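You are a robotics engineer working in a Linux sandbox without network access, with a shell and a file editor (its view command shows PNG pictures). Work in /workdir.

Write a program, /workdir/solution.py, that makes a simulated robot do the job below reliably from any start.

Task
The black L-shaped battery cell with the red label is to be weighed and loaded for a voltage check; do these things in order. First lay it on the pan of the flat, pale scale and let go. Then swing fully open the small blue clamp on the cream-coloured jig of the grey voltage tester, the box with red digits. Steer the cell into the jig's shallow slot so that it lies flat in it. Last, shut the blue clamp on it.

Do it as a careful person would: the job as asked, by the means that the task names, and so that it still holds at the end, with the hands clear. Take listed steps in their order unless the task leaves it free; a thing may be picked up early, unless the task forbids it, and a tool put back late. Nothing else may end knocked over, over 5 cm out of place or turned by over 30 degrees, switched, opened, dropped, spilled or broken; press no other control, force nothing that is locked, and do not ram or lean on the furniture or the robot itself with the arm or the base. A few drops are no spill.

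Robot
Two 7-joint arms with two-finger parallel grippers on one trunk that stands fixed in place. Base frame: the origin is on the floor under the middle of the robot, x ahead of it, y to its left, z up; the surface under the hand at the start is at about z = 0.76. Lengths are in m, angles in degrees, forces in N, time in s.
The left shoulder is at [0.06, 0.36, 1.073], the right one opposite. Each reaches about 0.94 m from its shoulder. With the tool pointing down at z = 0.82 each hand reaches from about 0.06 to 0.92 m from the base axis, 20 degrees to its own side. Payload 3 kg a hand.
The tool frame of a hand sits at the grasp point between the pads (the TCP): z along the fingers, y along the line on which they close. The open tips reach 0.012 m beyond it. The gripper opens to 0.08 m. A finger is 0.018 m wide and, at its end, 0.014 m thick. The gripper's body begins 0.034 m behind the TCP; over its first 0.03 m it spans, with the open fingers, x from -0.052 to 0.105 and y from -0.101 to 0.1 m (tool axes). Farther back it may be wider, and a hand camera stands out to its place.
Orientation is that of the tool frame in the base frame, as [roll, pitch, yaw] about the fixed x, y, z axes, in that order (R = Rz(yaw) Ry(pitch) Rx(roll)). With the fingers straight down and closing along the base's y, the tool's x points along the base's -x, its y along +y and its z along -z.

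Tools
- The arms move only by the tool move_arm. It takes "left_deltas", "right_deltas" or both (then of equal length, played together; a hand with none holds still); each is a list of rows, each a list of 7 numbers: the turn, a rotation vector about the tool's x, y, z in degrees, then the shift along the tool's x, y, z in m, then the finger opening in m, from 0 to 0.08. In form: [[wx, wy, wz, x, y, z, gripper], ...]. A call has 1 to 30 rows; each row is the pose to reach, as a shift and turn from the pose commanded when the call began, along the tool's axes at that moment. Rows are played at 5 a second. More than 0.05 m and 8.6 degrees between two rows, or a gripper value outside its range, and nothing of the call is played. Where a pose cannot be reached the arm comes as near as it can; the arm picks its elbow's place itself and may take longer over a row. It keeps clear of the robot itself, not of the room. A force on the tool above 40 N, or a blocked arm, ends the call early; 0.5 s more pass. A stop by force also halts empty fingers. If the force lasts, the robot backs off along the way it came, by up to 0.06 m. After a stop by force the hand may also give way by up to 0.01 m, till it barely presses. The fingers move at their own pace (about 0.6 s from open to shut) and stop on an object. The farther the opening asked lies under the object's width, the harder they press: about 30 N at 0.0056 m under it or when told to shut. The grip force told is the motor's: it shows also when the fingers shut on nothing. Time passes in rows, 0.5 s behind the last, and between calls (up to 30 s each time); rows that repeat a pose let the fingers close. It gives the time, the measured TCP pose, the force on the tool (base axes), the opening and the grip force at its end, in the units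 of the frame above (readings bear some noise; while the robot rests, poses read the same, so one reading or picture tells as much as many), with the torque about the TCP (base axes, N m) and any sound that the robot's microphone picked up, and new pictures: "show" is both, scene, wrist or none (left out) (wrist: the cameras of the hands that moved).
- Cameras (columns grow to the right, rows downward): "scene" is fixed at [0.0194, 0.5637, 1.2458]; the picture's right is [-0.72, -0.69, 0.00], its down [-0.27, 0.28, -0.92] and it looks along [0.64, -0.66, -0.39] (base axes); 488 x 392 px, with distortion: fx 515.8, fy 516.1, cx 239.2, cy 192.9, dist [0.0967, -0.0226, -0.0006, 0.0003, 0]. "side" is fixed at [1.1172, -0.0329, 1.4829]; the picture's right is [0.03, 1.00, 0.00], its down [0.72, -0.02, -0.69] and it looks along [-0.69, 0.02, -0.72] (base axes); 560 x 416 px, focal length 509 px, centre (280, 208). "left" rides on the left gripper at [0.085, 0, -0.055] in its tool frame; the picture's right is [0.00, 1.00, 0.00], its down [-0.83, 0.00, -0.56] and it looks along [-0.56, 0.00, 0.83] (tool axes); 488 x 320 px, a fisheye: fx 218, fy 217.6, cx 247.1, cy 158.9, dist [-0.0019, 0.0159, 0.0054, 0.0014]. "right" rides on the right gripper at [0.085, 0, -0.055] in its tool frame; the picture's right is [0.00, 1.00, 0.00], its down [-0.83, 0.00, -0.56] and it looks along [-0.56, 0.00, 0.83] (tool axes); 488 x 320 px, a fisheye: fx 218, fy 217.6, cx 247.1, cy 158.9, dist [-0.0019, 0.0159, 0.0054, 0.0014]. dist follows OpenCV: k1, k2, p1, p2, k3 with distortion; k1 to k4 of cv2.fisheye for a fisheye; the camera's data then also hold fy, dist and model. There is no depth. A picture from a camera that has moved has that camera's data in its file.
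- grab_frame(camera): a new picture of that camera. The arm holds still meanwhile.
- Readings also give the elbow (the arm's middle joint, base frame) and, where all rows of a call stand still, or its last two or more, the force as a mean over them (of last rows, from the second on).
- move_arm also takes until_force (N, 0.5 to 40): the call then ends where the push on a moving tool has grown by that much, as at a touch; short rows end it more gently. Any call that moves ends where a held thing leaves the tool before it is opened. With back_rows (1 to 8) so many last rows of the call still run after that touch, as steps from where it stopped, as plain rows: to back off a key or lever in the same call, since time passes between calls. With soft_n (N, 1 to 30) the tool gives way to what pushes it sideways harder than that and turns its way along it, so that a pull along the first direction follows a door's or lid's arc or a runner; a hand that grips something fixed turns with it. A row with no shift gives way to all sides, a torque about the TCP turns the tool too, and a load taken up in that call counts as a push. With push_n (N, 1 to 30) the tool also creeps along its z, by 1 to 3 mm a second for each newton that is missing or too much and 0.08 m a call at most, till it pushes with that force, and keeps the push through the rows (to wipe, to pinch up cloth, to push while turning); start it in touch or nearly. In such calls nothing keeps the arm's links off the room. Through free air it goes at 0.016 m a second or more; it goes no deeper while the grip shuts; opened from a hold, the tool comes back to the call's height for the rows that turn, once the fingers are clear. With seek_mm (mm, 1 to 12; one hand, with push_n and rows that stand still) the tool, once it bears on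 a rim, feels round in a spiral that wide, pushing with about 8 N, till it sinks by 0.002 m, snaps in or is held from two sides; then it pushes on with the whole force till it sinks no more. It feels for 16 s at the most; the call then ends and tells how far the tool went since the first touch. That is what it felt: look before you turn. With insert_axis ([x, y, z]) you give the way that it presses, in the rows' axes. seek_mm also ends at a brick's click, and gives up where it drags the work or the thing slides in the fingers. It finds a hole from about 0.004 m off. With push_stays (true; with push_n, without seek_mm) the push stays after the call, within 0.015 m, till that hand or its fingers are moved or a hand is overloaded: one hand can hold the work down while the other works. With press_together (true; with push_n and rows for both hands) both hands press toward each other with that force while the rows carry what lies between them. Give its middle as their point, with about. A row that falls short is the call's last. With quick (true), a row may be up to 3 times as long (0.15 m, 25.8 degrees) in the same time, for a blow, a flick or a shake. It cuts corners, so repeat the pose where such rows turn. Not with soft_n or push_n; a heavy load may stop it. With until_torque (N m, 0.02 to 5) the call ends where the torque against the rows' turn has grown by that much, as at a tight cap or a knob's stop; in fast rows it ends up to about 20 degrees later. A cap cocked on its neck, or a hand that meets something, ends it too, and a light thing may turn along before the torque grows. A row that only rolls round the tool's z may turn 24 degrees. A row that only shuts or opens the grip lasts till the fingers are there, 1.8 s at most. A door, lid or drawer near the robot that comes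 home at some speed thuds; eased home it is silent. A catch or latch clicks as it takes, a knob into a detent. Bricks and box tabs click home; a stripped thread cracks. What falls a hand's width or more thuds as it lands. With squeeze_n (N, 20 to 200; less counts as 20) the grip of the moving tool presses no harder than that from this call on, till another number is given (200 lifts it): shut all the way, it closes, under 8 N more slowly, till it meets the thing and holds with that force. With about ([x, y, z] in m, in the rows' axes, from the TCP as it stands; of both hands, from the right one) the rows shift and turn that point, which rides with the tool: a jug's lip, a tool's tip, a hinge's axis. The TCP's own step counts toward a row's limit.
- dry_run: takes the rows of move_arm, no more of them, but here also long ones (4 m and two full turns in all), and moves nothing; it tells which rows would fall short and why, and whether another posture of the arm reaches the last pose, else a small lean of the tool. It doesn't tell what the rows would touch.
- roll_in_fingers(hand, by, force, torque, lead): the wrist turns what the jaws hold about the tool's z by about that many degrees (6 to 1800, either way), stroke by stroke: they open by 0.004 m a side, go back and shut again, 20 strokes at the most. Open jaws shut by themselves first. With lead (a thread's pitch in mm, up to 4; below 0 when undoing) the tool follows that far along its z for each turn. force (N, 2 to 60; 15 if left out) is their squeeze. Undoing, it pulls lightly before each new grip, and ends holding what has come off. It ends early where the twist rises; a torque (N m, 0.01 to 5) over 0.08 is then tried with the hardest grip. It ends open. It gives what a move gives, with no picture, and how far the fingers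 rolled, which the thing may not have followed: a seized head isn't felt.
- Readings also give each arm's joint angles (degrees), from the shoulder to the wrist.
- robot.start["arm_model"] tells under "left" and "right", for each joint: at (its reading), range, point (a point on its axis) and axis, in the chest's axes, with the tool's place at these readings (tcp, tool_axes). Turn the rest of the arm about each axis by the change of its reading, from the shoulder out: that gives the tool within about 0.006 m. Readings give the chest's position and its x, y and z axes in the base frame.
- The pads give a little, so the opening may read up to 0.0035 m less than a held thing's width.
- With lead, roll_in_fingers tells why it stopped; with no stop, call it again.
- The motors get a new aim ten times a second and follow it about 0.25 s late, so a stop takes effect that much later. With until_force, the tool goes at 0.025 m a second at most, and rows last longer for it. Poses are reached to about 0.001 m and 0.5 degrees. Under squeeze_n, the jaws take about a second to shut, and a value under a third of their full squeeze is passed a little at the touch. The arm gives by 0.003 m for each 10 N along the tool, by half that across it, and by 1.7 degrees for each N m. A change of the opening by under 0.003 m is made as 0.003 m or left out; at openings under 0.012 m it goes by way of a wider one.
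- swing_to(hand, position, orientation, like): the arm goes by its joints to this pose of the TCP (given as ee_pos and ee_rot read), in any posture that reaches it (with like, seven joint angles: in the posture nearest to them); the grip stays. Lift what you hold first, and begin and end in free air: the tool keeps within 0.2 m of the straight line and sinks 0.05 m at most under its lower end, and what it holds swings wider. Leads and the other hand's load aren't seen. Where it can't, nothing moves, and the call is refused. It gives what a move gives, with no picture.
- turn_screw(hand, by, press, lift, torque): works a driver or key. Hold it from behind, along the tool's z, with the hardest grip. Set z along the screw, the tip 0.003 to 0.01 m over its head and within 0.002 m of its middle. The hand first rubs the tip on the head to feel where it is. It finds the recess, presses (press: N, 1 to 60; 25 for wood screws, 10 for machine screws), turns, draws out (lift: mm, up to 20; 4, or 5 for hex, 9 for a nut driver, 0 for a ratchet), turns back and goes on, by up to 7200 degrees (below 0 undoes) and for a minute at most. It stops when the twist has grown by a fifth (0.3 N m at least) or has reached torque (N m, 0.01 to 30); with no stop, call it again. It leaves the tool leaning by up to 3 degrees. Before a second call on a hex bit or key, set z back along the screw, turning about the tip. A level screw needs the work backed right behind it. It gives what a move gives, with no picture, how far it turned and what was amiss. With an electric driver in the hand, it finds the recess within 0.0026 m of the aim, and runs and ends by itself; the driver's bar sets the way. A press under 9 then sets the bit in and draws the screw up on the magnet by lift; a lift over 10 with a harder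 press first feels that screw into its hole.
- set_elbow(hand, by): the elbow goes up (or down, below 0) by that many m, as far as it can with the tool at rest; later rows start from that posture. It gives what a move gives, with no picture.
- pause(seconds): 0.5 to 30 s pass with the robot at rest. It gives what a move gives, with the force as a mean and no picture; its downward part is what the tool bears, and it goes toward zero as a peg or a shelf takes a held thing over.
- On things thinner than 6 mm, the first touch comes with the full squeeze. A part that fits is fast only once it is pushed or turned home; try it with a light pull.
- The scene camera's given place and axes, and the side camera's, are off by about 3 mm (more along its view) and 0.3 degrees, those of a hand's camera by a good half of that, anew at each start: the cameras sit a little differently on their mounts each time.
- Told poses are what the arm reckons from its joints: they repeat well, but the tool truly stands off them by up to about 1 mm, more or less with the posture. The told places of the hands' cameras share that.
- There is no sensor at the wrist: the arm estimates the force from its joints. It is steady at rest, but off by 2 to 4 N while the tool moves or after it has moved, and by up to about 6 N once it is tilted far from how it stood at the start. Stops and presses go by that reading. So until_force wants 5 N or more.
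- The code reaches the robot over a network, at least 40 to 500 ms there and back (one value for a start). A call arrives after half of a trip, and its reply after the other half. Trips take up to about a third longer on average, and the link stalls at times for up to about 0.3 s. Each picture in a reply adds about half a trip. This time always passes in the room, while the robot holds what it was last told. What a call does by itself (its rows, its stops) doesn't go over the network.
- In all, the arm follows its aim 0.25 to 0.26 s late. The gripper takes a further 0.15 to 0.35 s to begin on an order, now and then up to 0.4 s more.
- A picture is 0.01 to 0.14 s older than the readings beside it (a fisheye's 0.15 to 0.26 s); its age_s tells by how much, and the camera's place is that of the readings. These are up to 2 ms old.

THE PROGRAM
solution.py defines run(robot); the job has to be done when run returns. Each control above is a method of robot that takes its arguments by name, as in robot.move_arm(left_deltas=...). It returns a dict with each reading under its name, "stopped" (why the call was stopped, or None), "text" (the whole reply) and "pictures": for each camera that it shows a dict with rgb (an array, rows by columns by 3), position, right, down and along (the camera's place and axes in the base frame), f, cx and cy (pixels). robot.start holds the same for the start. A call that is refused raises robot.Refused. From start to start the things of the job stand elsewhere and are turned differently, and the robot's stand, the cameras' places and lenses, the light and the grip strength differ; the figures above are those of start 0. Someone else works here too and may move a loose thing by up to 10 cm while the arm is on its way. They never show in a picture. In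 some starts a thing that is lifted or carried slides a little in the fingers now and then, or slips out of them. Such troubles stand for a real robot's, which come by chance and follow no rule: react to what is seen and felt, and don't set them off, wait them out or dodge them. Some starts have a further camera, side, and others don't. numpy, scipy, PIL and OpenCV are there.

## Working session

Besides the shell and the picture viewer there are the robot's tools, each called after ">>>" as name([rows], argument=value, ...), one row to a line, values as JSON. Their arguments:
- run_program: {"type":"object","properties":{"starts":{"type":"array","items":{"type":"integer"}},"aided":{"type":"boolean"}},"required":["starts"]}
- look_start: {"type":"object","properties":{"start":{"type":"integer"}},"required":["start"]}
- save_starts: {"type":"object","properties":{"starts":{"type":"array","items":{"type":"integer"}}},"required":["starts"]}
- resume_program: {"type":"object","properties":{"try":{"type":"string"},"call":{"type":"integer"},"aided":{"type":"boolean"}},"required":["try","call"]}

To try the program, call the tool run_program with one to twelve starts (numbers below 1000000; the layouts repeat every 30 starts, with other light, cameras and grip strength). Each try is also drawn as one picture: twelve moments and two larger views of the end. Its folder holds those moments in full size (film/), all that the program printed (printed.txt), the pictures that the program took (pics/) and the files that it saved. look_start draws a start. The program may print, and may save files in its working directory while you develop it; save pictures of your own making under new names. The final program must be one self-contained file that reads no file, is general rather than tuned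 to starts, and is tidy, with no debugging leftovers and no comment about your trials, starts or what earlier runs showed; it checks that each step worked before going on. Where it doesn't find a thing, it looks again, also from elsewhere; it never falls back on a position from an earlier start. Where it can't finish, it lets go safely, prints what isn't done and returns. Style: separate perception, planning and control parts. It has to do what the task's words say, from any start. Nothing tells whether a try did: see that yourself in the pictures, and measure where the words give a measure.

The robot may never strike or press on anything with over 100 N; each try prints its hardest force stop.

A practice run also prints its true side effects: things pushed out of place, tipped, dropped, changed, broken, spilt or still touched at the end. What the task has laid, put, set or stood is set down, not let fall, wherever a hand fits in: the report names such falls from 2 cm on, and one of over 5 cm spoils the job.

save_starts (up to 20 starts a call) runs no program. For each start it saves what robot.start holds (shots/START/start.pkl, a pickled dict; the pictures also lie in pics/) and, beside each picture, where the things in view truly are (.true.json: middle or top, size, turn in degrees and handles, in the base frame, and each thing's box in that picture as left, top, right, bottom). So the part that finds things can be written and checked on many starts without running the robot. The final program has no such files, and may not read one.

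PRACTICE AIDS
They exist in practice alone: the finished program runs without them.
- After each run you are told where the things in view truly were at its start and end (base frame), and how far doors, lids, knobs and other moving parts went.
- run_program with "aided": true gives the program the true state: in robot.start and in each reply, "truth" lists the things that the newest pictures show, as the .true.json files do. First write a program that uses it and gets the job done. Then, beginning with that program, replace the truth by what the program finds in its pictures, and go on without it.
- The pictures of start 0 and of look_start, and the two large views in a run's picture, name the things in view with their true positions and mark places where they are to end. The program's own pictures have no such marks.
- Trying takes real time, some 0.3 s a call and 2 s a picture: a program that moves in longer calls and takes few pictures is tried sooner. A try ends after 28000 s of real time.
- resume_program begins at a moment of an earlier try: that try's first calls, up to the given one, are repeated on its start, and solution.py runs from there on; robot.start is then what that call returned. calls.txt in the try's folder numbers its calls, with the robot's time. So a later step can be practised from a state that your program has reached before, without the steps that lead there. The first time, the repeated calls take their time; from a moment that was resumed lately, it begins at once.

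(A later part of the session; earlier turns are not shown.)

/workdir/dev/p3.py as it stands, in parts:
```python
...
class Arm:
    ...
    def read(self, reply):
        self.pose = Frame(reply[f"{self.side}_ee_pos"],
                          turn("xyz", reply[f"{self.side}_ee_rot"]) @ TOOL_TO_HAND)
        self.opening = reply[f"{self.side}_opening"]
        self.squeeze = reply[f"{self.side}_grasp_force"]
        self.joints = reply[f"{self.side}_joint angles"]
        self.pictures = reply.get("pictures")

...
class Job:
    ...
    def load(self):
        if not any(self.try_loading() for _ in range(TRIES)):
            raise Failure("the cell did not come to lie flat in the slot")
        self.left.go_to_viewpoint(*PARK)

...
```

>>> run_program(starts=[28,30,31,32,33,34,35,36])

```text
start 28: the program ran to its end; ended at 186 s after 91 calls; force stops 0; side effects: none; picture: runs/016_start28/film.png
truly, at the start (base frame, m): red-flagged battery cell middle [0.455, -0.138, 0.762], turned 35.0 degrees; small steel-top scale pan top [0.718, 0.175, 0.778], turned -90.0 degrees; blue tester clamp middle [0.698, -0.211, 0.796], turned to -0.0 degrees (shut 0.0, open 62.0); tester jig top [0.65, -0.18, 0.778], turned -90.0 degrees; gauge zero key middle [0.619, 0.0, 0.921], slid to -0.0 (shut 0.0, open 0.002); orange gauge lifter middle [0.638, 0.025, 0.828], slid to -0.0 (shut 0.0, open 0.02); small steel-top scale tare button middle [0.614, 0.12, 0.779], slid to -0.0 (shut 0.0, open 0.002); thickness gauge middle [0.675, 0.0, 0.855], turned -90.0 degrees; cell tabs middle [0.459, -0.09, 0.762], turned to -0.0 degrees (shut 0.0, open 20.0); small steel-top scale middle [0.7, 0.175, 0.769], turned -90.0 degrees; battery cell middle [0.524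, -0.573, 0.862], turned -89.0 degrees; battery cell middle [0.425, -0.575, 0.862], turned -88.0 degrees; cell tabs middle [0.463, -0.605, 0.863], turned to 17.4 degrees (shut 0.0, open 20.0); tester power switch middle [0.737, -0.128, 0.801], turned to 22.0 degrees (shut -22.0, open 22.0); cell tabs middle [0.562, -0.603, 0.863], turned to 17.4 degrees (shut 0.0, open 20.0); battery cell middle [0.327, -0.577, 0.862], turned -88.0 degrees
truly, at the end (base frame, m): red-flagged battery cell middle [0.65, -0.18, 0.78], turned -90.0 degrees; small steel-top scale pan top [0.718, 0.175, 0.778], turned -90.0 degrees; blue tester clamp middle [0.698, -0.211, 0.796], turned to 0.8 degrees (shut 0.0, open 62.0); tester jig top [0.65, -0.18, 0.778], turned -90.0 degrees; battery cell middle [0.425, -0.575, 0.862], turned -88.0 degrees; battery cell middle [0.327, -0.577, 0.862], turned -88.0 degrees; cell tabs middle [0.364, -0.607, 0.863], turned to 17.4 degrees (shut 0.0, open 20.0); cell tabs middle [0.463, -0.605, 0.863], turned to 17.4 degrees (shut 0.0, open 20.0); battery cell middle [0.524, -0.573, 0.862], turned -89.0 degrees; cell tray middle [0.426, -0.637, 0.861], turned -89.0 degrees; cell tray middle [0.426, -0.637, 0.852], turned -89.0 degrees; cell tray middle [0.426, -0.637, 0.842], turned -89.0 degrees; cell tray middle [0.426, -0.637, 0.833], turned -89.0 degrees; cell tray middle [0.426, -0.637, 0.823], turned -89.0 degrees; cell tabs middle [0.562, -0.603, 0.863], turned to 17.4 degrees (shut 0.0, open 20.0); cell tray middle [0.426, -0.637, 0.814], turned -89.0 degrees
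truly, parts that move: blue tester clamp turns from 0 (shut) to 62 (open) degrees: -0 at the start, -0 to 62 on the way, 0.8 at the end; gauge zero key slides from 0 (shut) to 2 (open) mm: -0 at the start, -0 to -0 on the way, -0 at the end; orange gauge lifter slides from 0 (shut) to 20 (open) mm: -0 at the start, -0 to -0 on the way, -0 at the end; small steel-top scale tare button slides from 0 (shut) to 2 (open) mm: -0 at the start, -0 to -0 on the way, -0 at the end; cell tabs turns from 0 (shut) to 20 (open) degrees: -0 at the start, -0 to -0 on the way, -0 at the end; cell tabs turns from 0 (shut) to 20 (open) degrees: 17.4 at the start, 17.4 to 17.4 on the way, 17.4 at the end; tester power switch turns from -22 (shut) to 22 (open) degrees: 22 at the start, 22 to 22 on the way, 22 at the end; cell tabs turns from 0 (shut) to 20 (open) degrees: 17.4 at the start, 17.4 to 17.4 on the way, 17.4 at the end
Done: find the cell, the scale and the jig
Done: lay the cell on the scale
Done: open the clamp
Done: lay the cell in the slot
Done: shut the clamp on the cell

start 30: the program ran to its end; ended at 236 s after 118 calls; force stops 0; side effects: none; picture: runs/016_start30/film.png
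truly, at the start (base frame, m): red-flagged battery cell middle [0.5, -0.006, 0.762], turned -119.0 degrees; small steel-top scale pan top [0.718, 0.225, 0.778], turned -90.0 degrees; blue tester clamp middle [0.698, -0.161, 0.796], turned to -0.0 degrees (shut 0.0, open 62.0); tester jig top [0.65, -0.13, 0.778], turned -90.0 degrees; gauge zero key middle [0.619, 0.05, 0.921], slid to -0.0 (shut 0.0, open 0.002); orange gauge lifter middle [0.638, 0.075, 0.828], slid to -0.0 (shut 0.0, open 0.02); small steel-top scale tare button middle [0.614, 0.17, 0.779], slid to -0.0 (shut 0.0, open 0.002); small steel-top scale middle [0.7, 0.225, 0.769], turned -90.0 degrees; thickness gauge middle [0.675, 0.05, 0.855], turned -90.0 degrees; battery cell middle [0.524, -0.523, 0.862], turned -89.0 degrees; battery cell middle [0.425, -0.525, 0.862], turned -88.0 degrees; cell tabs middle [0.463, -0.555, 0.863], turned to 17.4 degrees (shut 0.0, open 20.0); cell tabs middle [0.562, -0.553, 0.863], turned to 17.4 degrees (shut 0.0, open 20.0); cell tabs middle [0.518, -0.051, 0.762], turned to -0.0 degrees (shut 0.0, open 20.0); battery cell middle [0.327, -0.527, 0.862], turned -88.0 degrees; cell tabs middle [0.364, -0.557, 0.863], turned to 17.4 degrees (shut 0.0, open 20.0)
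truly, at the end (base frame, m): red-flagged battery cell middle [0.65, -0.13, 0.78], turned -90.0 degrees; small steel-top scale pan top [0.718, 0.225, 0.778], turned -90.0 degrees; blue tester clamp middle [0.698, -0.161, 0.796], turned to 0.8 degrees (shut 0.0, open 62.0); tester jig top [0.65, -0.13, 0.778], turned -90.0 degrees; battery cell middle [0.425, -0.525, 0.862], turned -88.0 degrees; battery cell middle [0.327, -0.527, 0.862], turned -88.0 degrees; cell tabs middle [0.364, -0.557, 0.863], turned to 17.4 degrees (shut 0.0, open 20.0); cell tabs middle [0.463, -0.555, 0.863], turned to 17.4 degrees (shut 0.0, open 20.0); cell tray middle [0.426, -0.587, 0.861], turned -89.0 degrees; cell tray middle [0.426, -0.587, 0.852], turned -89.0 degrees; battery cell middle [0.524, -0.523, 0.862], turned -89.0 degrees; cell tray middle [0.426, -0.587, 0.842], turned -89.0 degrees; cell tray middle [0.426, -0.587, 0.833], turned -89.0 degrees; cell tray middle [0.426, -0.587, 0.823], turned -89.0 degrees; cell tabs middle [0.562, -0.553, 0.863], turned to 17.4 degrees (shut 0.0, open 20.0); cell tray middle [0.426, -0.587, 0.814], turned -89.0 degrees
truly, parts that move: blue tester clamp turns from 0 (shut) to 62 (open) degrees: -0 at the start, -0 to 62 on the way, 0.8 at the end; gauge zero key slides from 0 (shut) to 2 (open) mm: -0 at the start, -0 to -0 on the way, -0 at the end; orange gauge lifter slides from 0 (shut) to 20 (open) mm: -0 at the start, -0 to -0 on the way, -0 at the end; small steel-top scale tare button slides from 0 (shut) to 2 (open) mm: -0 at the start, -0 to -0 on the way, -0 at the end; cell tabs turns from 0 (shut) to 20 (open) degrees: 17.4 at the start, 17.4 to 17.4 on the way, 17.4 at the end; cell tabs turns from 0 (shut) to 20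 (open) degrees: 17.4 at the start, 17.4 to 17.4 on the way, 17.4 at the end; cell tabs turns from 0 (shut) to 20 (open) degrees: -0 at the start, -0 to -0 on the way, -0 at the end; cell tabs turns from 0 (shut) to 20 (open) degrees: 17.4 at the start, 17.4 to 17.4 on the way, 17.4 at the end
Done: find the cell, the scale and the jig
Done: lay the cell on the scale
Done: open the clamp
Done: lay the cell in the slot
Done: shut the clamp on the cell

start 31: the program ran to its end; ended at 187 s after 89 calls; force stops 0; side effects: none; picture: runs/016_start31/film.png
truly, at the start (base frame, m): red-flagged battery cell middle [0.415, 0.045, 0.762], turned -76.0 degrees; small steel-top scale pan top [0.718, 0.275, 0.778], turned -90.0 degrees; blue tester clamp middle [0.698, -0.111, 0.796], turned to -0.0 degrees (shut 0.0, open 62.0); tester jig top [0.65, -0.08, 0.778], turned -90.0 degrees; gauge zero key middle [0.62, 0.1, 0.921], slid to -0.0 (shut 0.0, open 0.002); orange gauge lifter middle [0.638, 0.125, 0.828], slid to -0.0 (shut 0.0, open 0.02); battery cell middle [0.524, -0.473, 0.862], turned -89.0 degrees; thickness gauge middle [0.675, 0.1, 0.855], turned -90.0 degrees; cell tabs middle [0.562, -0.503, 0.863], turned to 17.4 degrees (shut 0.0, open 20.0); small steel-top scale tare button middle [0.614, 0.22, 0.779], slid to -0.0 (shut 0.0, open 0.002); battery cell middle [0.425, -0.475, 0.862], turned -88.0 degrees; cell tabs middle [0.463, -0.505, 0.863], turned to 17.4 degrees (shut 0.0, open 20.0); small steel-top scale middle [0.7, 0.275, 0.769], turned -90.0 degrees; cell tray middle [0.426, -0.537, 0.861], turned -89.0 degrees; cell tray middle [0.426, -0.537, 0.852], turned -89.0 degrees; cell tabs middle [0.364, -0.507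, 0.863], turned to 17.4 degrees (shut 0.0, open 20.0)
truly, at the end (base frame, m): red-flagged battery cell middle [0.65, -0.08, 0.78], turned -90.0 degrees; small steel-top scale pan top [0.718, 0.275, 0.778], turned -90.0 degrees; blue tester clamp middle [0.698, -0.111, 0.796], turned to 0.8 degrees (shut 0.0, open 62.0); tester jig top [0.65, -0.08, 0.778], turned -90.0 degrees; battery cell middle [0.425, -0.475, 0.862], turned -88.0 degrees; cell tabs middle [0.364, -0.507, 0.863], turned to 17.4 degrees (shut 0.0, open 20.0); battery cell middle [0.326, -0.478, 0.862], turned -89.0 degrees; cell tabs middle [0.463, -0.505, 0.863], turned to 17.4 degrees (shut 0.0, open 20.0); cell tray middle [0.426, -0.537, 0.861], turned -89.0 degrees; cell tray middle [0.426, -0.537, 0.852], turned -89.0 degrees; cell tray middle [0.426, -0.537, 0.842], turned -89.0 degrees; battery cell middle [0.524, -0.473, 0.862], turned -89.0 degrees; cell tray middle [0.426, -0.537, 0.833], turned -89.0 degrees; cell tray middle [0.426, -0.537, 0.823], turned -89.0 degrees; battery cell middle [0.329, -0.601, 0.862], turned -89.0 degrees; cell tabs middle [0.367, -0.631, 0.863], turned to 12.7 degrees (shut 0.0, open 20.0)
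truly, parts that move: blue tester clamp turns from 0 (shut) to 62 (open) degrees: -0 at the start, -0 to 62 on the way, 0.8 at the end; gauge zero key slides from 0 (shut) to 2 (open) mm: -0 at the start, -0 to -0 on the way, -0 at the end; orange gauge lifter slides from 0 (shut) to 20 (open) mm: -0 at the start, -0 to -0 on the way, -0 at the end; cell tabs turns from 0 (shut) to 20 (open) degrees: 17.4 at the start, 17.4 to 17.4 on the way, 17.4 at the end; small steel-top scale tare button slides from 0 (shut) to 2 (open) mm: -0 at the start, -0 to -0 on the way, -0 at the end; cell tabs turns from 0 (shut) to 20 (open) degrees: 17.4 at the start, 17.4 to 17.4 on the way, 17.4 at the end; cell tabs turns from 0 (shut) to 20 (open) degrees: 17.4 at the start, 17.4 to 17.4 on the way, 17.4 at the end; tester power switch turns from -22 (shut) to 22 (open) degrees: 22 at the start, 22 to 22 on the way, 22 at the end
Done: find the cell, the scale and the jig
Done: lay the cell on the scale
Done: open the clamp
Done: lay the cell in the slot
Done: shut the clamp on the cell

start 32: the program ran to its end; ended at 207 s after 94 calls; force stops 0; side effects: none; picture: runs/016_start32/film.png
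truly, at the start (base frame, m): red-flagged battery cell middle [0.426, -0.111, 0.762], turned -61.0 degrees; small steel-top scale pan top [0.768, 0.275, 0.778], turned -90.0 degrees; blue tester clamp middle [0.748, -0.111, 0.796], turned to -0.0 degrees (shut 0.0, open 62.0); tester jig top [0.7, -0.08, 0.778], turned -90.0 degrees; gauge zero key middle [0.67, 0.1, 0.921], slid to -0.0 (shut 0.0, open 0.002); orange gauge lifter middle [0.688, 0.125, 0.828], slid to -0.0 (shut 0.0, open 0.02); thickness gauge middle [0.725, 0.1, 0.855], turned -90.0 degrees; small steel-top scale tare button middle [0.664, 0.22, 0.779], slid to -0.0 (shut 0.0, open 0.002); battery cell middle [0.475, -0.475, 0.862], turned -88.0 degrees; battery cell middle [0.574, -0.473, 0.862], turned -89.0 degrees; small steel-top scale middle [0.75, 0.275, 0.769], turned -90.0 degrees; cell tabs middle [0.513, -0.505, 0.863], turned to 17.4 degrees (shut 0.0, open 20.0); cell tabs middle [0.473, -0.12, 0.762], turned to -0.0 degrees (shut 0.0, open 20.0); battery cell middle [0.376, -0.478, 0.862], turned -89.0 degrees; cell tabs middle [0.414, -0.507, 0.863], turned to 17.4 degrees (shut 0.0, open 20.0); cell tabs middle [0.612, -0.503, 0.863], turned to 17.4 degrees (shut 0.0, open 20.0)
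truly, at the end (base frame, m): red-flagged battery cell middle [0.7, -0.08, 0.78], turned -90.0 degrees; small steel-top scale pan top [0.768, 0.275, 0.778], turned -90.0 degrees; blue tester clamp middle [0.748, -0.111, 0.796], turned to 0.8 degrees (shut 0.0, open 62.0); tester jig top [0.7, -0.08, 0.778], turned -90.0 degrees; battery cell middle [0.376, -0.478, 0.862], turned -89.0 degrees; cell tabs middle [0.414, -0.507, 0.863], turned to 17.4 degrees (shut 0.0, open 20.0); battery cell middle [0.475, -0.475, 0.862], turned -88.0 degrees; cell tray middle [0.476, -0.537, 0.861], turned -89.0 degrees; cell tabs middle [0.513, -0.505, 0.863], turned to 17.4 degrees (shut 0.0, open 20.0); cell tray middle [0.476, -0.537, 0.852], turned -89.0 degrees; battery cell middle [0.379, -0.601, 0.862], turned -89.0 degrees; cell tray middle [0.476, -0.537, 0.842], turned -89.0 degrees; cell tray middle [0.476, -0.537, 0.833], turned -89.0 degrees; cell tabs middle [0.417, -0.631, 0.863], turned to 12.7 degrees (shut 0.0, open 20.0); cell tray middle [0.476, -0.537, 0.823], turned -89.0 degrees; battery cell middle [0.574, -0.473, 0.862], turned -89.0 degrees
truly, parts that move: blue tester clamp turns from 0 (shut) to 62 (open) degrees: -0 at the start, -0 to 62 on the way, 0.8 at the end; gauge zero key slides from 0 (shut) to 2 (open) mm: -0 at the start, -0 to -0 on the way, -0 at the end; orange gauge lifter slides from 0 (shut) to 20 (open) mm: -0 at the start, -0 to -0 on the way, -0 at the end; small steel-top scale tare button slides from 0 (shut) to 2 (open) mm: -0 at the start, -0 to -0 on the way, -0 at the end; cell tabs turns from 0 (shut) to 20 (open) degrees: 17.4 at the start, 17.4 to 17.4 on the way, 17.4 at the end; cell tabs turns from 0 (shut) to 20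 (open) degrees: -0 at the start, -0 to -0 on the way, -0 at the end; cell tabs turns from 0 (shut) to 20 (open) degrees: 17.4 at the start, 17.4 to 17.4 on the way, 17.4 at the end; cell tabs turns from 0 (shut) to 20 (open) degrees: 17.4 at the start, 17.4 to 17.4 on the way, 17.4 at the end
Done: find the cell, the scale and the jig
Done: lay the cell on the scale
Done: open the clamp
Done: lay the cell in the slot
Done: shut the clamp on the cell

start 33: the program ran to its end; ended at 521 s after 271 calls; force stops 0; side effects: none; picture: runs/016_start33/film.png
truly, at the start (base frame, m): red-flagged battery cell middle [0.533, 0.166, 0.762], turned 102.0 degrees; small steel-top scale pan top [0.718, 0.225, 0.778], turned -90.0 degrees; blue tester clamp middle [0.698, -0.161, 0.796], turned to -0.0 degrees (shut 0.0, open 62.0); tester jig top [0.65, -0.13, 0.778], turned -90.0 degrees; gauge zero key middle [0.62, 0.05, 0.921], slid to -0.0 (shut 0.0, open 0.002); orange gauge lifter middle [0.638, 0.075, 0.828], slid to -0.0 (shut 0.0, open 0.02); cell tabs middle [0.49, 0.188, 0.762], turned to -0.0 degrees (shut 0.0, open 20.0); small steel-top scale tare button middle [0.614, 0.17, 0.779], slid to -0.0 (shut 0.0, open 0.002); thickness gauge middle [0.675, 0.05, 0.855], turned -90.0 degrees; small steel-top scale middle [0.7, 0.225, 0.769], turned -90.0 degrees; battery cell middle [0.524, -0.523, 0.862], turned -89.0 degrees; cell tabs middle [0.562, -0.553, 0.863], turned to 17.4 degrees (shut 0.0, open 20.0); battery cell middle [0.425, -0.525, 0.862], turned -88.0 degrees; cell tabs middle [0.463, -0.555, 0.863], turned to 17.4 degrees (shut 0.0, open 20.0); tester power switch middle [0.737, -0.078, 0.801], turned to 22.0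 degrees (shut -22.0, open 22.0); cell tray middle [0.426, -0.587, 0.861], turned -89.0 degrees
truly, at the end (base frame, m): red-flagged battery cell middle [0.65, -0.13, 0.78], turned -89.0 degrees; small steel-top scale pan top [0.718, 0.225, 0.778], turned -90.0 degrees; blue tester clamp middle [0.698, -0.161, 0.796], turned to 0.8 degrees (shut 0.0, open 62.0); tester jig top [0.65, -0.13, 0.778], turned -90.0 degrees; battery cell middle [0.425, -0.525, 0.862], turned -88.0 degrees; battery cell middle [0.326, -0.528, 0.862], turned -89.0 degrees; cell tabs middle [0.364, -0.557, 0.863], turned to 17.4 degrees (shut 0.0, open 20.0); cell tabs middle [0.463, -0.555, 0.863], turned to 17.4 degrees (shut 0.0, open 20.0); cell tray middle [0.426, -0.587, 0.861], turned -89.0 degrees; cell tray middle [0.426, -0.587, 0.852], turned -89.0 degrees; battery cell middle [0.524, -0.523, 0.862], turned -89.0 degrees; cell tray middle [0.426, -0.587, 0.842], turned -89.0 degrees; cell tray middle [0.426, -0.587, 0.833], turned -89.0 degrees; cell tray middle [0.426, -0.587, 0.823], turned -89.0 degrees; cell tabs middle [0.562, -0.553, 0.863], turned to 17.4 degrees (shut 0.0, open 20.0); cell tray middle [0.426, -0.587, 0.814], turned -89.0 degrees
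truly, parts that move: blue tester clamp turns from 0 (shut) to 62 (open) degrees: -0 at the start, -0 to 62 on the way, 0.8 at the end; gauge zero key slides from 0 (shut) to 2 (open) mm: -0 at the start, -0 to -0 on the way, -0 at the end; orange gauge lifter slides from 0 (shut) to 20 (open) mm: -0 at the start, -0 to -0 on the way, -0 at the end; cell tabs turns from 0 (shut) to 20 (open) degrees: -0 at the start, -0 to -0 on the way, -0 at the end; small steel-top scale tare button slides from 0 (shut) to 2 (open) mm: -0 at the start, -0 to -0 on the way, -0 at the end; cell tabs turns from 0 (shut) to 20 (open) degrees: 17.4 at the start, 17.4 to 17.4 on the way, 17.4 at the end; cell tabs turns from 0 (shut) to 20 (open) degrees: 17.4 at the start, 17.4 to 17.4 on the way, 17.4 at the end; tester power switch turns from -22 (shut) to 22 (open) degrees: 22 at the start, 22 to 22 on the way, 22 at the end
Done: find the cell, the scale and the jig
Done: lay the cell on the scale
Done: open the clamp
Done: lay the cell in the slot
Done: shut the clamp on the cell

start 34: the program ran to its end; ended at 271 s after 124 calls; force stops 0; side effects: none; picture: runs/016_start34/film.png
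truly, at the start (base frame, m): red-flagged battery cell middle [0.481, -0.105, 0.762], turned 99.0 degrees; small steel-top scale pan top [0.718, 0.175, 0.778], turned -90.0 degrees; blue tester clamp middle [0.698, -0.211, 0.796], turned to -0.0 degrees (shut 0.0, open 62.0); tester jig top [0.65, -0.18, 0.778], turned -90.0 degrees; orange gauge lifter middle [0.638, 0.025, 0.828], slid to -0.0 (shut 0.0, open 0.02); small steel-top scale tare button middle [0.614, 0.12, 0.779], slid to -0.0 (shut 0.0, open 0.002); battery cell middle [0.425, -0.575, 0.862], turned -88.0 degrees; thickness gauge middle [0.675, 0.0, 0.855], turned -90.0 degrees; battery cell middle [0.524, -0.573, 0.862], turned -89.0 degrees; battery cell middle [0.326, -0.578, 0.862], turned -89.0 degrees; cell tabs middle [0.463, -0.605, 0.863], turned to 17.4 degrees (shut 0.0, open 20.0); cell tabs middle [0.364, -0.607, 0.863], turned to 17.4 degrees (shut 0.0, open 20.0); small steel-top scale middle [0.7, 0.175, 0.769], turned -90.0 degrees; cell tabs middle [0.439, -0.08, 0.762], turned to -0.0 degrees (shut 0.0, open 20.0); cell tray middle [0.426, -0.637, 0.861], turned -89.0 degrees; cell tabs middle [0.562, -0.603, 0.863], turned to 17.4 degrees (shut 0.0, open 20.0)
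truly, at the end (base frame, m): red-flagged battery cell middle [0.65, -0.18, 0.78], turned -90.0 degrees; small steel-top scale pan top [0.718, 0.175, 0.778], turned -90.0 degrees; blue tester clamp middle [0.698, -0.211, 0.796], turned to 0.8 degrees (shut 0.0, open 62.0); tester jig top [0.65, -0.18, 0.778], turned -90.0 degrees; battery cell middle [0.425, -0.575, 0.862], turned -88.0 degrees; battery cell middle [0.326, -0.578, 0.862], turned -89.0 degrees; cell tabs middle [0.364, -0.607, 0.863], turned to 17.4 degrees (shut 0.0, open 20.0); cell tabs middle [0.463, -0.605, 0.863], turned to 17.4 degrees (shut 0.0, open 20.0); battery cell middle [0.524, -0.573, 0.862], turned -89.0 degrees; cell tray middle [0.426, -0.637, 0.861], turned -89.0 degrees; cell tray middle [0.426, -0.637, 0.852], turned -89.0 degrees; cell tray middle [0.426, -0.637, 0.842], turned -89.0 degrees; cell tray middle [0.426, -0.637, 0.833], turned -89.0 degrees; cell tray middle [0.426, -0.637, 0.823], turned -89.0 degrees; cell tabs middle [0.562, -0.603, 0.863], turned to 17.4 degrees (shut 0.0, open 20.0); cell tray middle [0.426, -0.637, 0.814], turned -89.0 degrees
truly, parts that move: blue tester clamp turns from 0 (shut) to 62 (open) degrees: -0 at the start, -0 to 62 on the way, 0.8 at the end; orange gauge lifter slides from 0 (shut) to 20 (open) mm: -0 at the start, -0 to -0 on the way, -0 at the end; small steel-top scale tare button slides from 0 (shut) to 2 (open) mm: -0 at the start, -0 to -0 on the way, -0 at the end; cell tabs turns from 0 (shut) to 20 (open) degrees: 17.4 at the start, 17.4 to 17.4 on the way, 17.4 at the end; cell tabs turns from 0 (shut) to 20 (open) degrees: 17.4 at the start, 17.4 to 17.4 on the way, 17.4 at the end; cell tabs turns from 0 (shut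) to 20 (open) degrees: -0 at the start, -0 to -0 on the way, -0 at the end; cell tabs turns from 0 (shut) to 20 (open) degrees: 17.4 at the start, 17.4 to 17.4 on the way, 17.4 at the end; cell tabs turns from 0 (shut) to 20 (open) degrees: -0 at the start, -1.3 to 0.5 on the way, -0.1 at the end
Done: find the cell, the scale and the jig
Done: lay the cell on the scale
Done: open the clamp
Done: lay the cell in the slot
Done: shut the clamp on the cell

start 35: the program ran to its end; ended at 342 s after 153 calls; force stops 1, the hardest at 40 N; side effects: none; picture: runs/016_start35/film.png
truly, at the start (base frame, m): red-flagged battery cell middle [0.306, -0.003, 0.762], turned 75.0 degrees; small steel-top scale pan top [0.618, 0.225, 0.778], turned -90.0 degrees; blue tester clamp middle [0.598, -0.161, 0.796], turned to -0.0 degrees (shut 0.0, open 62.0); tester jig top [0.55, -0.13, 0.778], turned -90.0 degrees; gauge zero key middle [0.52, 0.05, 0.921], slid to -0.0 (shut 0.0, open 0.002); small steel-top scale middle [0.6, 0.225, 0.769], turned -90.0 degrees; orange gauge lifter middle [0.538, 0.075, 0.828], slid to -0.0 (shut 0.0, open 0.02); small steel-top scale tare button middle [0.514, 0.17, 0.779], slid to -0.0 (shut 0.0, open 0.002); thickness gauge middle [0.575, 0.05, 0.855], turned -90.0 degrees; cell tabs middle [0.462, -0.553, 0.863], turned to 17.4 degrees (shut 0.0, open 20.0); red air valve middle [0.844, -0.18, 0.953], turned to 0.0 degrees (shut 0.0, open 90.0); battery cell middle [0.424, -0.523, 0.862], turned -89.0 degrees; battery cell middle [0.566, -0.515, 0.767], turned -88.0 degrees; tester power switch middle [0.637, -0.078, 0.801], turned to 22.0 degrees (shut -22.0, open 22.0); recheck bin middle [0.85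, 0.25, 0.79], turned -90.0 degrees; battery cell middle [0.665, -0.511, 0.767], turned -88.0 degrees
truly, at the end (base frame, m): red-flagged battery cell middle [0.55, -0.13, 0.78], turned -90.0 degrees; small steel-top scale pan top [0.618, 0.225, 0.778], turned -90.0 degrees; blue tester clamp middle [0.598, -0.161, 0.796], turned to 0.8 degrees (shut 0.0, open 62.0); tester jig top [0.55, -0.13, 0.778], turned -90.0 degrees; battery cell middle [0.424, -0.523, 0.862], turned -89.0 degrees; battery cell middle [0.325, -0.525, 0.862], turned -88.0 degrees; cell tabs middle [0.363, -0.555, 0.863], turned to 17.4 degrees (shut 0.0, open 20.0); cell tabs middle [0.462, -0.553, 0.863], turned to 17.4 degrees (shut 0.0, open 20.0); cell tray middle [0.326, -0.587, 0.861], turned -89.0 degrees; cell tabs middle [0.264, -0.557, 0.863], turned to 17.4 degrees (shut 0.0, open 20.0); cell tray middle [0.326, -0.587, 0.852], turned -89.0 degrees; cell tray middle [0.326, -0.587, 0.842], turned -89.0 degrees; battery cell middle [0.226, -0.527, 0.862], turned -89.0 degrees; cell tray middle [0.326, -0.587, 0.833], turned -89.0 degrees; cell tray middle [0.326, -0.587, 0.823], turned -89.0 degrees; battery cell middle [0.427, -0.647, 0.862], turned -89.0 degrees
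truly, parts that move: blue tester clamp turns from 0 (shut) to 62 (open) degrees: -0 at the start, -0 to 62 on the way, 0.8 at the end; gauge zero key slides from 0 (shut) to 2 (open) mm: -0 at the start, -0 to -0 on the way, -0 at the end; orange gauge lifter slides from 0 (shut) to 20 (open) mm: -0 at the start, -0 to -0 on the way, -0 at the end; small steel-top scale tare button slides from 0 (shut) to 2 (open) mm: -0 at the start, -0 to -0 on the way, -0 at the end; cell tabs turns from 0 (shut) to 20 (open) degrees: 17.4 at the start, -1.5 to 17.4 on the way, -0.1 at the end; red air valve turns from 0 (shut) to 90 (open) degrees: 0 at the start, 0 to 0 on the way, 0 at the end; tester power switch turns from -22 (shut) to 22 (open) degrees: 22 at the start, 22 to 22 on the way, 22 at the end; line breaker turns from -22 (shut) to 22 (open) degrees: 22 at the start, 22 to 22 on the way, 22 at the end
Done: find the cell, the scale and the jig
Done: lay the cell on the scale
Done: open the clamp
Done: lay the cell in the slot
Done: shut the clamp on the cell

start 36: the program ran to its end; ended at 184 s after 90 calls; force stops 0; side effects: none; picture: runs/016_start36/film.png
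truly, at the start (base frame, m): red-flagged battery cell middle [0.379, -0.028, 0.762], turned -61.0 degrees; small steel-top scale pan top [0.718, 0.275, 0.778], turned -90.0 degrees; blue tester clamp middle [0.698, -0.111, 0.796], turned to -0.0 degrees (shut 0.0, open 62.0); tester jig top [0.65, -0.08, 0.778], turned -90.0 degrees; gauge zero key middle [0.619, 0.1, 0.921], slid to -0.0 (shut 0.0, open 0.002); orange gauge lifter middle [0.638, 0.125, 0.828], slid to -0.0 (shut 0.0, open 0.02); small steel-top scale tare button middle [0.614, 0.22, 0.779], slid to -0.0 (shut 0.0, open 0.002); thickness gauge middle [0.675, 0.1, 0.855], turned -90.0 degrees; battery cell middle [0.524, -0.473, 0.862], turned -89.0 degrees; tester power switch middle [0.737, -0.028, 0.801], turned to 22.0 degrees (shut -22.0, open 22.0); cell tabs middle [0.562, -0.503, 0.863], turned to 17.4 degrees (shut 0.0, open 20.0); cell tabs middle [0.427, -0.037, 0.762], turned to -0.0 degrees (shut 0.0, open 20.0); battery cell middle [0.425, -0.475, 0.862], turned -88.0 degrees; cell tabs middle [0.463, -0.505, 0.863], turned to 17.4 degrees (shut 0.0, open 20.0); small steel-top scale middle [0.7, 0.275, 0.769], turned -90.0 degrees; battery cell middle [0.666, -0.464, 0.767], turned -88.0 degrees
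truly, at the end (base frame, m): red-flagged battery cell middle [0.65, -0.08, 0.78], turned -90.0 degrees; small steel-top scale pan top [0.718, 0.275, 0.778], turned -90.0 degrees; blue tester clamp middle [0.698, -0.111, 0.796], turned to 0.8 degrees (shut 0.0, open 62.0); tester jig top [0.65, -0.08, 0.778], turned -90.0 degrees; battery cell middle [0.425, -0.475, 0.862], turned -88.0 degrees; cell tabs middle [0.364, -0.507, 0.863], turned to 17.4 degrees (shut 0.0, open 20.0); battery cell middle [0.327, -0.477, 0.862], turned -88.0 degrees; cell tabs middle [0.463, -0.505, 0.863], turned to 17.4 degrees (shut 0.0, open 20.0); cell tray middle [0.426, -0.537, 0.861], turned -89.0 degrees; cell tray middle [0.426, -0.537, 0.852], turned -89.0 degrees; cell tray middle [0.426, -0.537, 0.842], turned -89.0 degrees; battery cell middle [0.524, -0.473, 0.862], turned -89.0 degrees; cell tray middle [0.426, -0.537, 0.833], turned -89.0 degrees; cell tray middle [0.426, -0.537, 0.823], turned -89.0 degrees; battery cell middle [0.33, -0.601, 0.862], turned -89.0 degrees; cell tabs middle [0.368, -0.631, 0.863], turned to 12.7 degrees (shut 0.0, open 20.0)
truly, parts that move: blue tester clamp turns from 0 (shut) to 62 (open) degrees: -0 at the start, -0 to 62 on the way, 0.8 at the end; gauge zero key slides from 0 (shut) to 2 (open) mm: -0 at the start, -0 to -0 on the way, -0 at the end; orange gauge lifter slides from 0 (shut) to 20 (open) mm: -0 at the start, -0 to -0 on the way, -0 at the end; small steel-top scale tare button slides from 0 (shut) to 2 (open) mm: -0 at the start, -0 to -0 on the way, -0 at the end; tester power switch turns from -22 (shut) to 22 (open) degrees: 22 at the start, 22 to 22 on the way, 22 at the end; cell tabs turns from 0 (shut)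 to 20 (open) degrees: 17.4 at the start, 17.4 to 17.4 on the way, 17.4 at the end; cell tabs turns from 0 (shut) to 20 (open) degrees: -0 at the start, -0 to -0 on the way, -0 at the end; cell tabs turns from 0 (shut) to 20 (open) degrees: 17.4 at the start, 17.4 to 17.4 on the way, 17.4 at the end
Done: find the cell, the scale and the jig
Done: lay the cell on the scale
Done: open the clamp
Done: lay the cell in the slot
Done: shut the clamp on the cell
```

```bash
cd /workdir; python3 dev/summ.py runs/016_*; grep -n -B6 -A8 "F passed" runs/016_start35/log.txt | cut -c1-220
```

```text
016_start28 SURVEY g0 swing pick+ low0.74 pan+ cl1.0 cl61.0 g0 pick+ line2 low0.58 slot+ cl62.0 <['heard: click']> cl0.0
016_start30 SURVEY g0 SLIP giveback pick- refind g0 SLIP giveback pick- refind g0 pick+ low0.58 pan+ cl-1.0 cl62.0 g0 pick+ line2 low0.42 slot+ cl62.0 <['heard: click']> cl-1.0
016_start31 SURVEY g0 pick+ low0.78 pan+ cl-1.0 cl61.0 g0 pick+ line2 low0.80 slot+ cl61.0 <['heard: click']> cl-2.0
016_start32 SURVEY g0 swing pick+ low0.72 pan+ cl1.0 cl61.0 g0 pick+ line2 low0.37 slot+ cl62.0 <['heard: click']> cl-1.0
016_start33 SURVEY g3 NO:track held NO:track_held_cell  giveback pick- refind g3 NO:track held NO:track_held_cell  giveback pick- refind g3 NO:track held NO:track_held_cell  giveback pick- refind g3 NO:track held NO:track_held_cell  giveback pick- refind g3 NO:track held NO:track_held_cell  giveback pick- refind g3 NO:track held NO:track_held_cell  giveback pick- refind g3 NO:track held NO:track_held_cell  giveback pick- refind g3 NO:track held NO:track_held_cell  giveback pick- refind g3 NO:track held NO:track_held_cell  giveback pick- refind g3 NO:track held NO:track_held_cell  giveback pick- refind g3 pick+ aside NO:track held NO:track_held_cell  giveback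 refind g0 swing pick+ low0.45 pan+ cl2.0 cl62.0 g0 pick+ line2 low0.61 slot+ cl61.0 <['heard: click']> cl-1.0
016_start34 SURVEY g1 pick+ aside SLIP giveback refind g1 pick+ aside low0.23 g0 pick+ low0.84 pan+ cl1.0 cl61.0 g0 pick+ line2 low0.74 slot+ cl62.0 <['heard: click']> cl0.0
016_start35 SURVEY g1 pick- g2 pick+ aside SLIP giveback refind g0 swing pick+ SLIP giveback refind g0 pick+ SLIP giveback refind g0 FORCE! pick+ low0.55 pan+ cl2.0 cl62.0 g0 pick+ line2 low0.46 slot+ swing cl61.0 <['heard: click']> cl1.0
016_start36 SURVEY g0 pick+ low1.22 pan+ cl0.0 cl62.0 g0 pick+ line2 low0.86 slot+ cl61.0 <['heard: click']> cl0.0
143-   #73 look left v18 [339.5 191.9 852.3 y-104.7 t0.1]
144-< track_lying_cell [348.8 178.7 759.9 y-104.4 t0.0] -> [348.6 178.4 759.9 y-105.6 t0.0] (0.6s)
145-   #74 t174.8 l n3 g0.046  [339.4 190.9 797.8] [-180.     0.    74.8] F [ 0.6  1.  -3. ] op 0.0465 0.0 q [ 53   7 -17 167  18   6 -86]  
146-   #75 look left v19 [339.4 191.0 797.7 y-105.2 t0.0]
147-< track_lying_cell [348.6 178.4 759.9 y-105.6 t0.0] -> [348.7 178.4 759.8 y-105.6 t0.0] (0.8s)
148-   #76 t178.1 l n2 g0.046  [339.4 191.2 795.7] [180.    0.   74.3] F [ 0.4  1.2 -2.4] op 0.0465 0.1 q [ 52   7 -15 167  19   6 -88]  
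149:   #77 t181.8 l n18 g0.046 {'until_force': 6} [339.2 190.4 772.4] [180.    0.   74.3] F [-0.4  1.   0.3] op 0.0465 0.1 q [ 42  14  -3 165  27   2 -94] row 15 (left hand): F passed its limit at 40 
150-   #78 t183.1 l n2 g0.046  [339.1 190.4 772.4] [180.    0.   74.3] F [ 0.3  0.7 -2.1] op 0.0465 0.1 q [ 42  14  -3 165  27   2 -94]  
151-   #79 t185.5 l n5 g0.0 {'squeeze_n': 25} [339.1 190.4 772.4] [180.    0.   74.3] F [ 0.2  0.6 -2.4] op 0.0349 24.6 q [ 42  14  -3 165  27   2 -94]  
152-   #80 t187.4 l n4 g0.0  [339.4 189.9 805. ] [180.    0.   74.3] F [-1.3 -1.1 -3.8] op 0.0349 24.6 q [ 55   5 -20 168  12   8 -83]  
153-   #81 look left v20 [339.3 190.0 804.9 y-105.7 t0.0]
154-< track held [349.0 177.2 792.5 y-105.2 t0.2] -> [349.0 177.2 792.5 y-105.2 t0.2] (0.2s)
155-< track_held_cell [9.0 12.5 -12.6 y0.1 t0.0] -> [349.0 177.2 792.5 y-105.2 t0.2] (1.0s)
156-< pick -> True (3.4s)
157-   #82 t191.3 l n4 g0.0  [341.2 235.8 803.5] [-179.7   -0.3   89.2] F [ 0.3  0.9 -1.6] op 0.0349 24.7 q [ 53   3 -26 171  11   7 -75]  
```

```bash
cd /workdir; sed -n 14,48p runs/016_start33/log.txt | cut -c1-200; cat > dev/t37.py <<'EOF'
import sys, pickle, numpy as np, cv2
exec(open('/workdir/dev/p1.py').read())
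V = pickle.load(open(sys.argv[1]+'/views.pkl','rb'))
ims=[cv2.resize(V[int(i)][2]['rgb'], None, fx=2, fy=2, interpolation=cv2.INTER_CUBIC) for i in sys.argv[2:]]
while len(ims)%2: ims.append(ims[0]*0)
cv2.imwrite('dev/rect.png', np.vstack([np.hstack(ims[i:i+2]) for i in range(0,len(ims),2)])[..., ::-1])
EOF
python3 dev/t37.py runs/016_start33 5 6
```

```text
   #10 look left v3 [480.6 200.2 1079.7 y0.1 t2.9]
< measure_mount -> [ 0.2  0.7 -1.2] (0.1s)
< find scale 18 -> [696.8 223.1 777.4 y-0.2 t0.0] (2.6s)
< find jig 17.6 -> [647.6 -132.2 779.1 y-0.1 t0.0] (3.5s)
< find cell 18 -> [522.9 166.9 777.9 y102.7 t0.0] (7.2s)
< find cell 0 -> [530.5 165.4 760.0 y101.7 t0.0] (6.8s)
< find_cell [696.8 223.1 777.4 y-0.2 t0.0] [647.6 -132.2 779.1 y-0.1 t0.0] -> [530.5 165.4 760.0 y101.7 t0.0] (14.0s)
< survey -> None (21.1s)
> try_weighing
> pick
< choose_grip [530.5 165.4 760.0 y101.7 t0.0] [696.8 223.1 777.4 y-0.2 t0.0] [647.6 -132.2 779.1 y-0.1 t0.0] -> 3 (0.0s)
   #11 t34.9 l n4 g0.046  [507.2 190.5 999.6] [-179.8   -0.2 -168.7] F [-1.  -0.4  0.7] op 0.0459 0.1 q [ 16  -6   5 137   1  49  31]  
   #12 t36.5 l n5 g0.046  [506.6 191.6 852.3] [-179.9    0.3 -168.2] F [-0.4  0.1 -1.6] op 0.0459 0.1 q [ 15  12   5 142  -2  26  34]  
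   #13 look left v4 [506.7 191.6 852.4 y11.8 t0.3]
< track_lying_cell [530.5 165.4 760.0 y101.7 t0.0] -> [532.7 165.7 759.8 y101.9 t0.0] (0.8s)
   #14 t39.4 l n3 g0.046  [508.9 191.2 797.3] [ 179.7   -0.1 -167.9] F [ 0.6  0.9 -0.4] op 0.0459 0.0 q [ 16  21   4 140  -4  20  36]  
   #15 look left v5 [508.8 191.3 797.3 y12.2 t0.3]
< track_lying_cell [532.7 165.7 759.8 y101.9 t0.0] -> [532.9 165.9 759.8 y101.6 t0.0] (0.8s)
   #16 t42.0 l n2 g0.046  [508.9 191.3 796.3] [-179.9    0.3 -168.3] F [0.2 0.9 0.3] op 0.0459 0.0 q [ 16  21   4 140  -4  19  36]  
   #17 t45.6 l n19 g0.046 {'until_force': 6} [509.6 191.4 772.7] [-180.    -0.4 -168.4] F [-0.8  1.3  1.6] op 0.0459 0.0 q [ 16  25   4 139  -4  17  35] row 15 (left hand): F changed by as much as  
   #18 t46.6 l n2 g0.046  [509.7 191.5 772.7] [-179.9   -0.4 -168.4] F [-0.8  1.4  1.7] op 0.0459 0.0 q [ 16  25   4 139  -4  17  35]  
   #19 t48.6 l n5 g0.0 {'squeeze_n': 25} [509.7 191.5 772.7] [ 180.    -0.4 -168.9] F [-0.5  1.   1.9] op 0.0372 23.7 q [ 16  25   4 139  -5  17  35]  
   #20 t50.0 l n4 g0.0  [509.1 191.7 804.8] [ 179.9   -0.1 -168.8] F [ 1.5 -0.6 -3.1] op 0.0372 23.5 q [ 16  19   4 140  -4  20  35]  
   #21 look left v6 [509.1 191.6 804.8 y11.2 t0.1]
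< track held [534.4 167.6 792.5 y96.7 t1.3] -> None (0.4s)
< track_held_cell [18.0 -29.6 -12.8 y90.5 t0.4] -> None (0.6s)
> give_back
   #22 t53.1 l n5 g0.0  [509.1 191.6 804.8] [ 179.9   -0.1 -168.8] F [ 1.5 -0.5 -2.9] op 0.0372 23.9 q [ 16  19   4 140  -4  20  35]  
   #23 t57.4 l n23 g0.0 {'until_force': 6} [509.6 191.4 772.5] [ 179.9   -0.1 -168.8] F [ 1.1  1.3 -0.3] op 0.0369 23.2 q [ 16  25   3 139  -5  16  35] row 19 (left hand): F changed by as much as  
   #24 t59.4 l n5 g0.046  [509.6 191.4 772.5] [ 179.9    0.  -168.8] F [ 1.   1.3 -0.2] op 0.0459 0.1 q [ 16  25   3 139  -5  16  35]  
   #25 t60.8 l n4 g0.046  [509.3 191.8 842.8] [-180.     0.1 -168.7] F [ 1.   1.3 -3.5] op 0.0459 0.0 q [ 15  13   5 141  -3  25  34]  
< give_back -> False (0.0s)
< pick -> False (2.3s)
> pick
> find_cell_again
```

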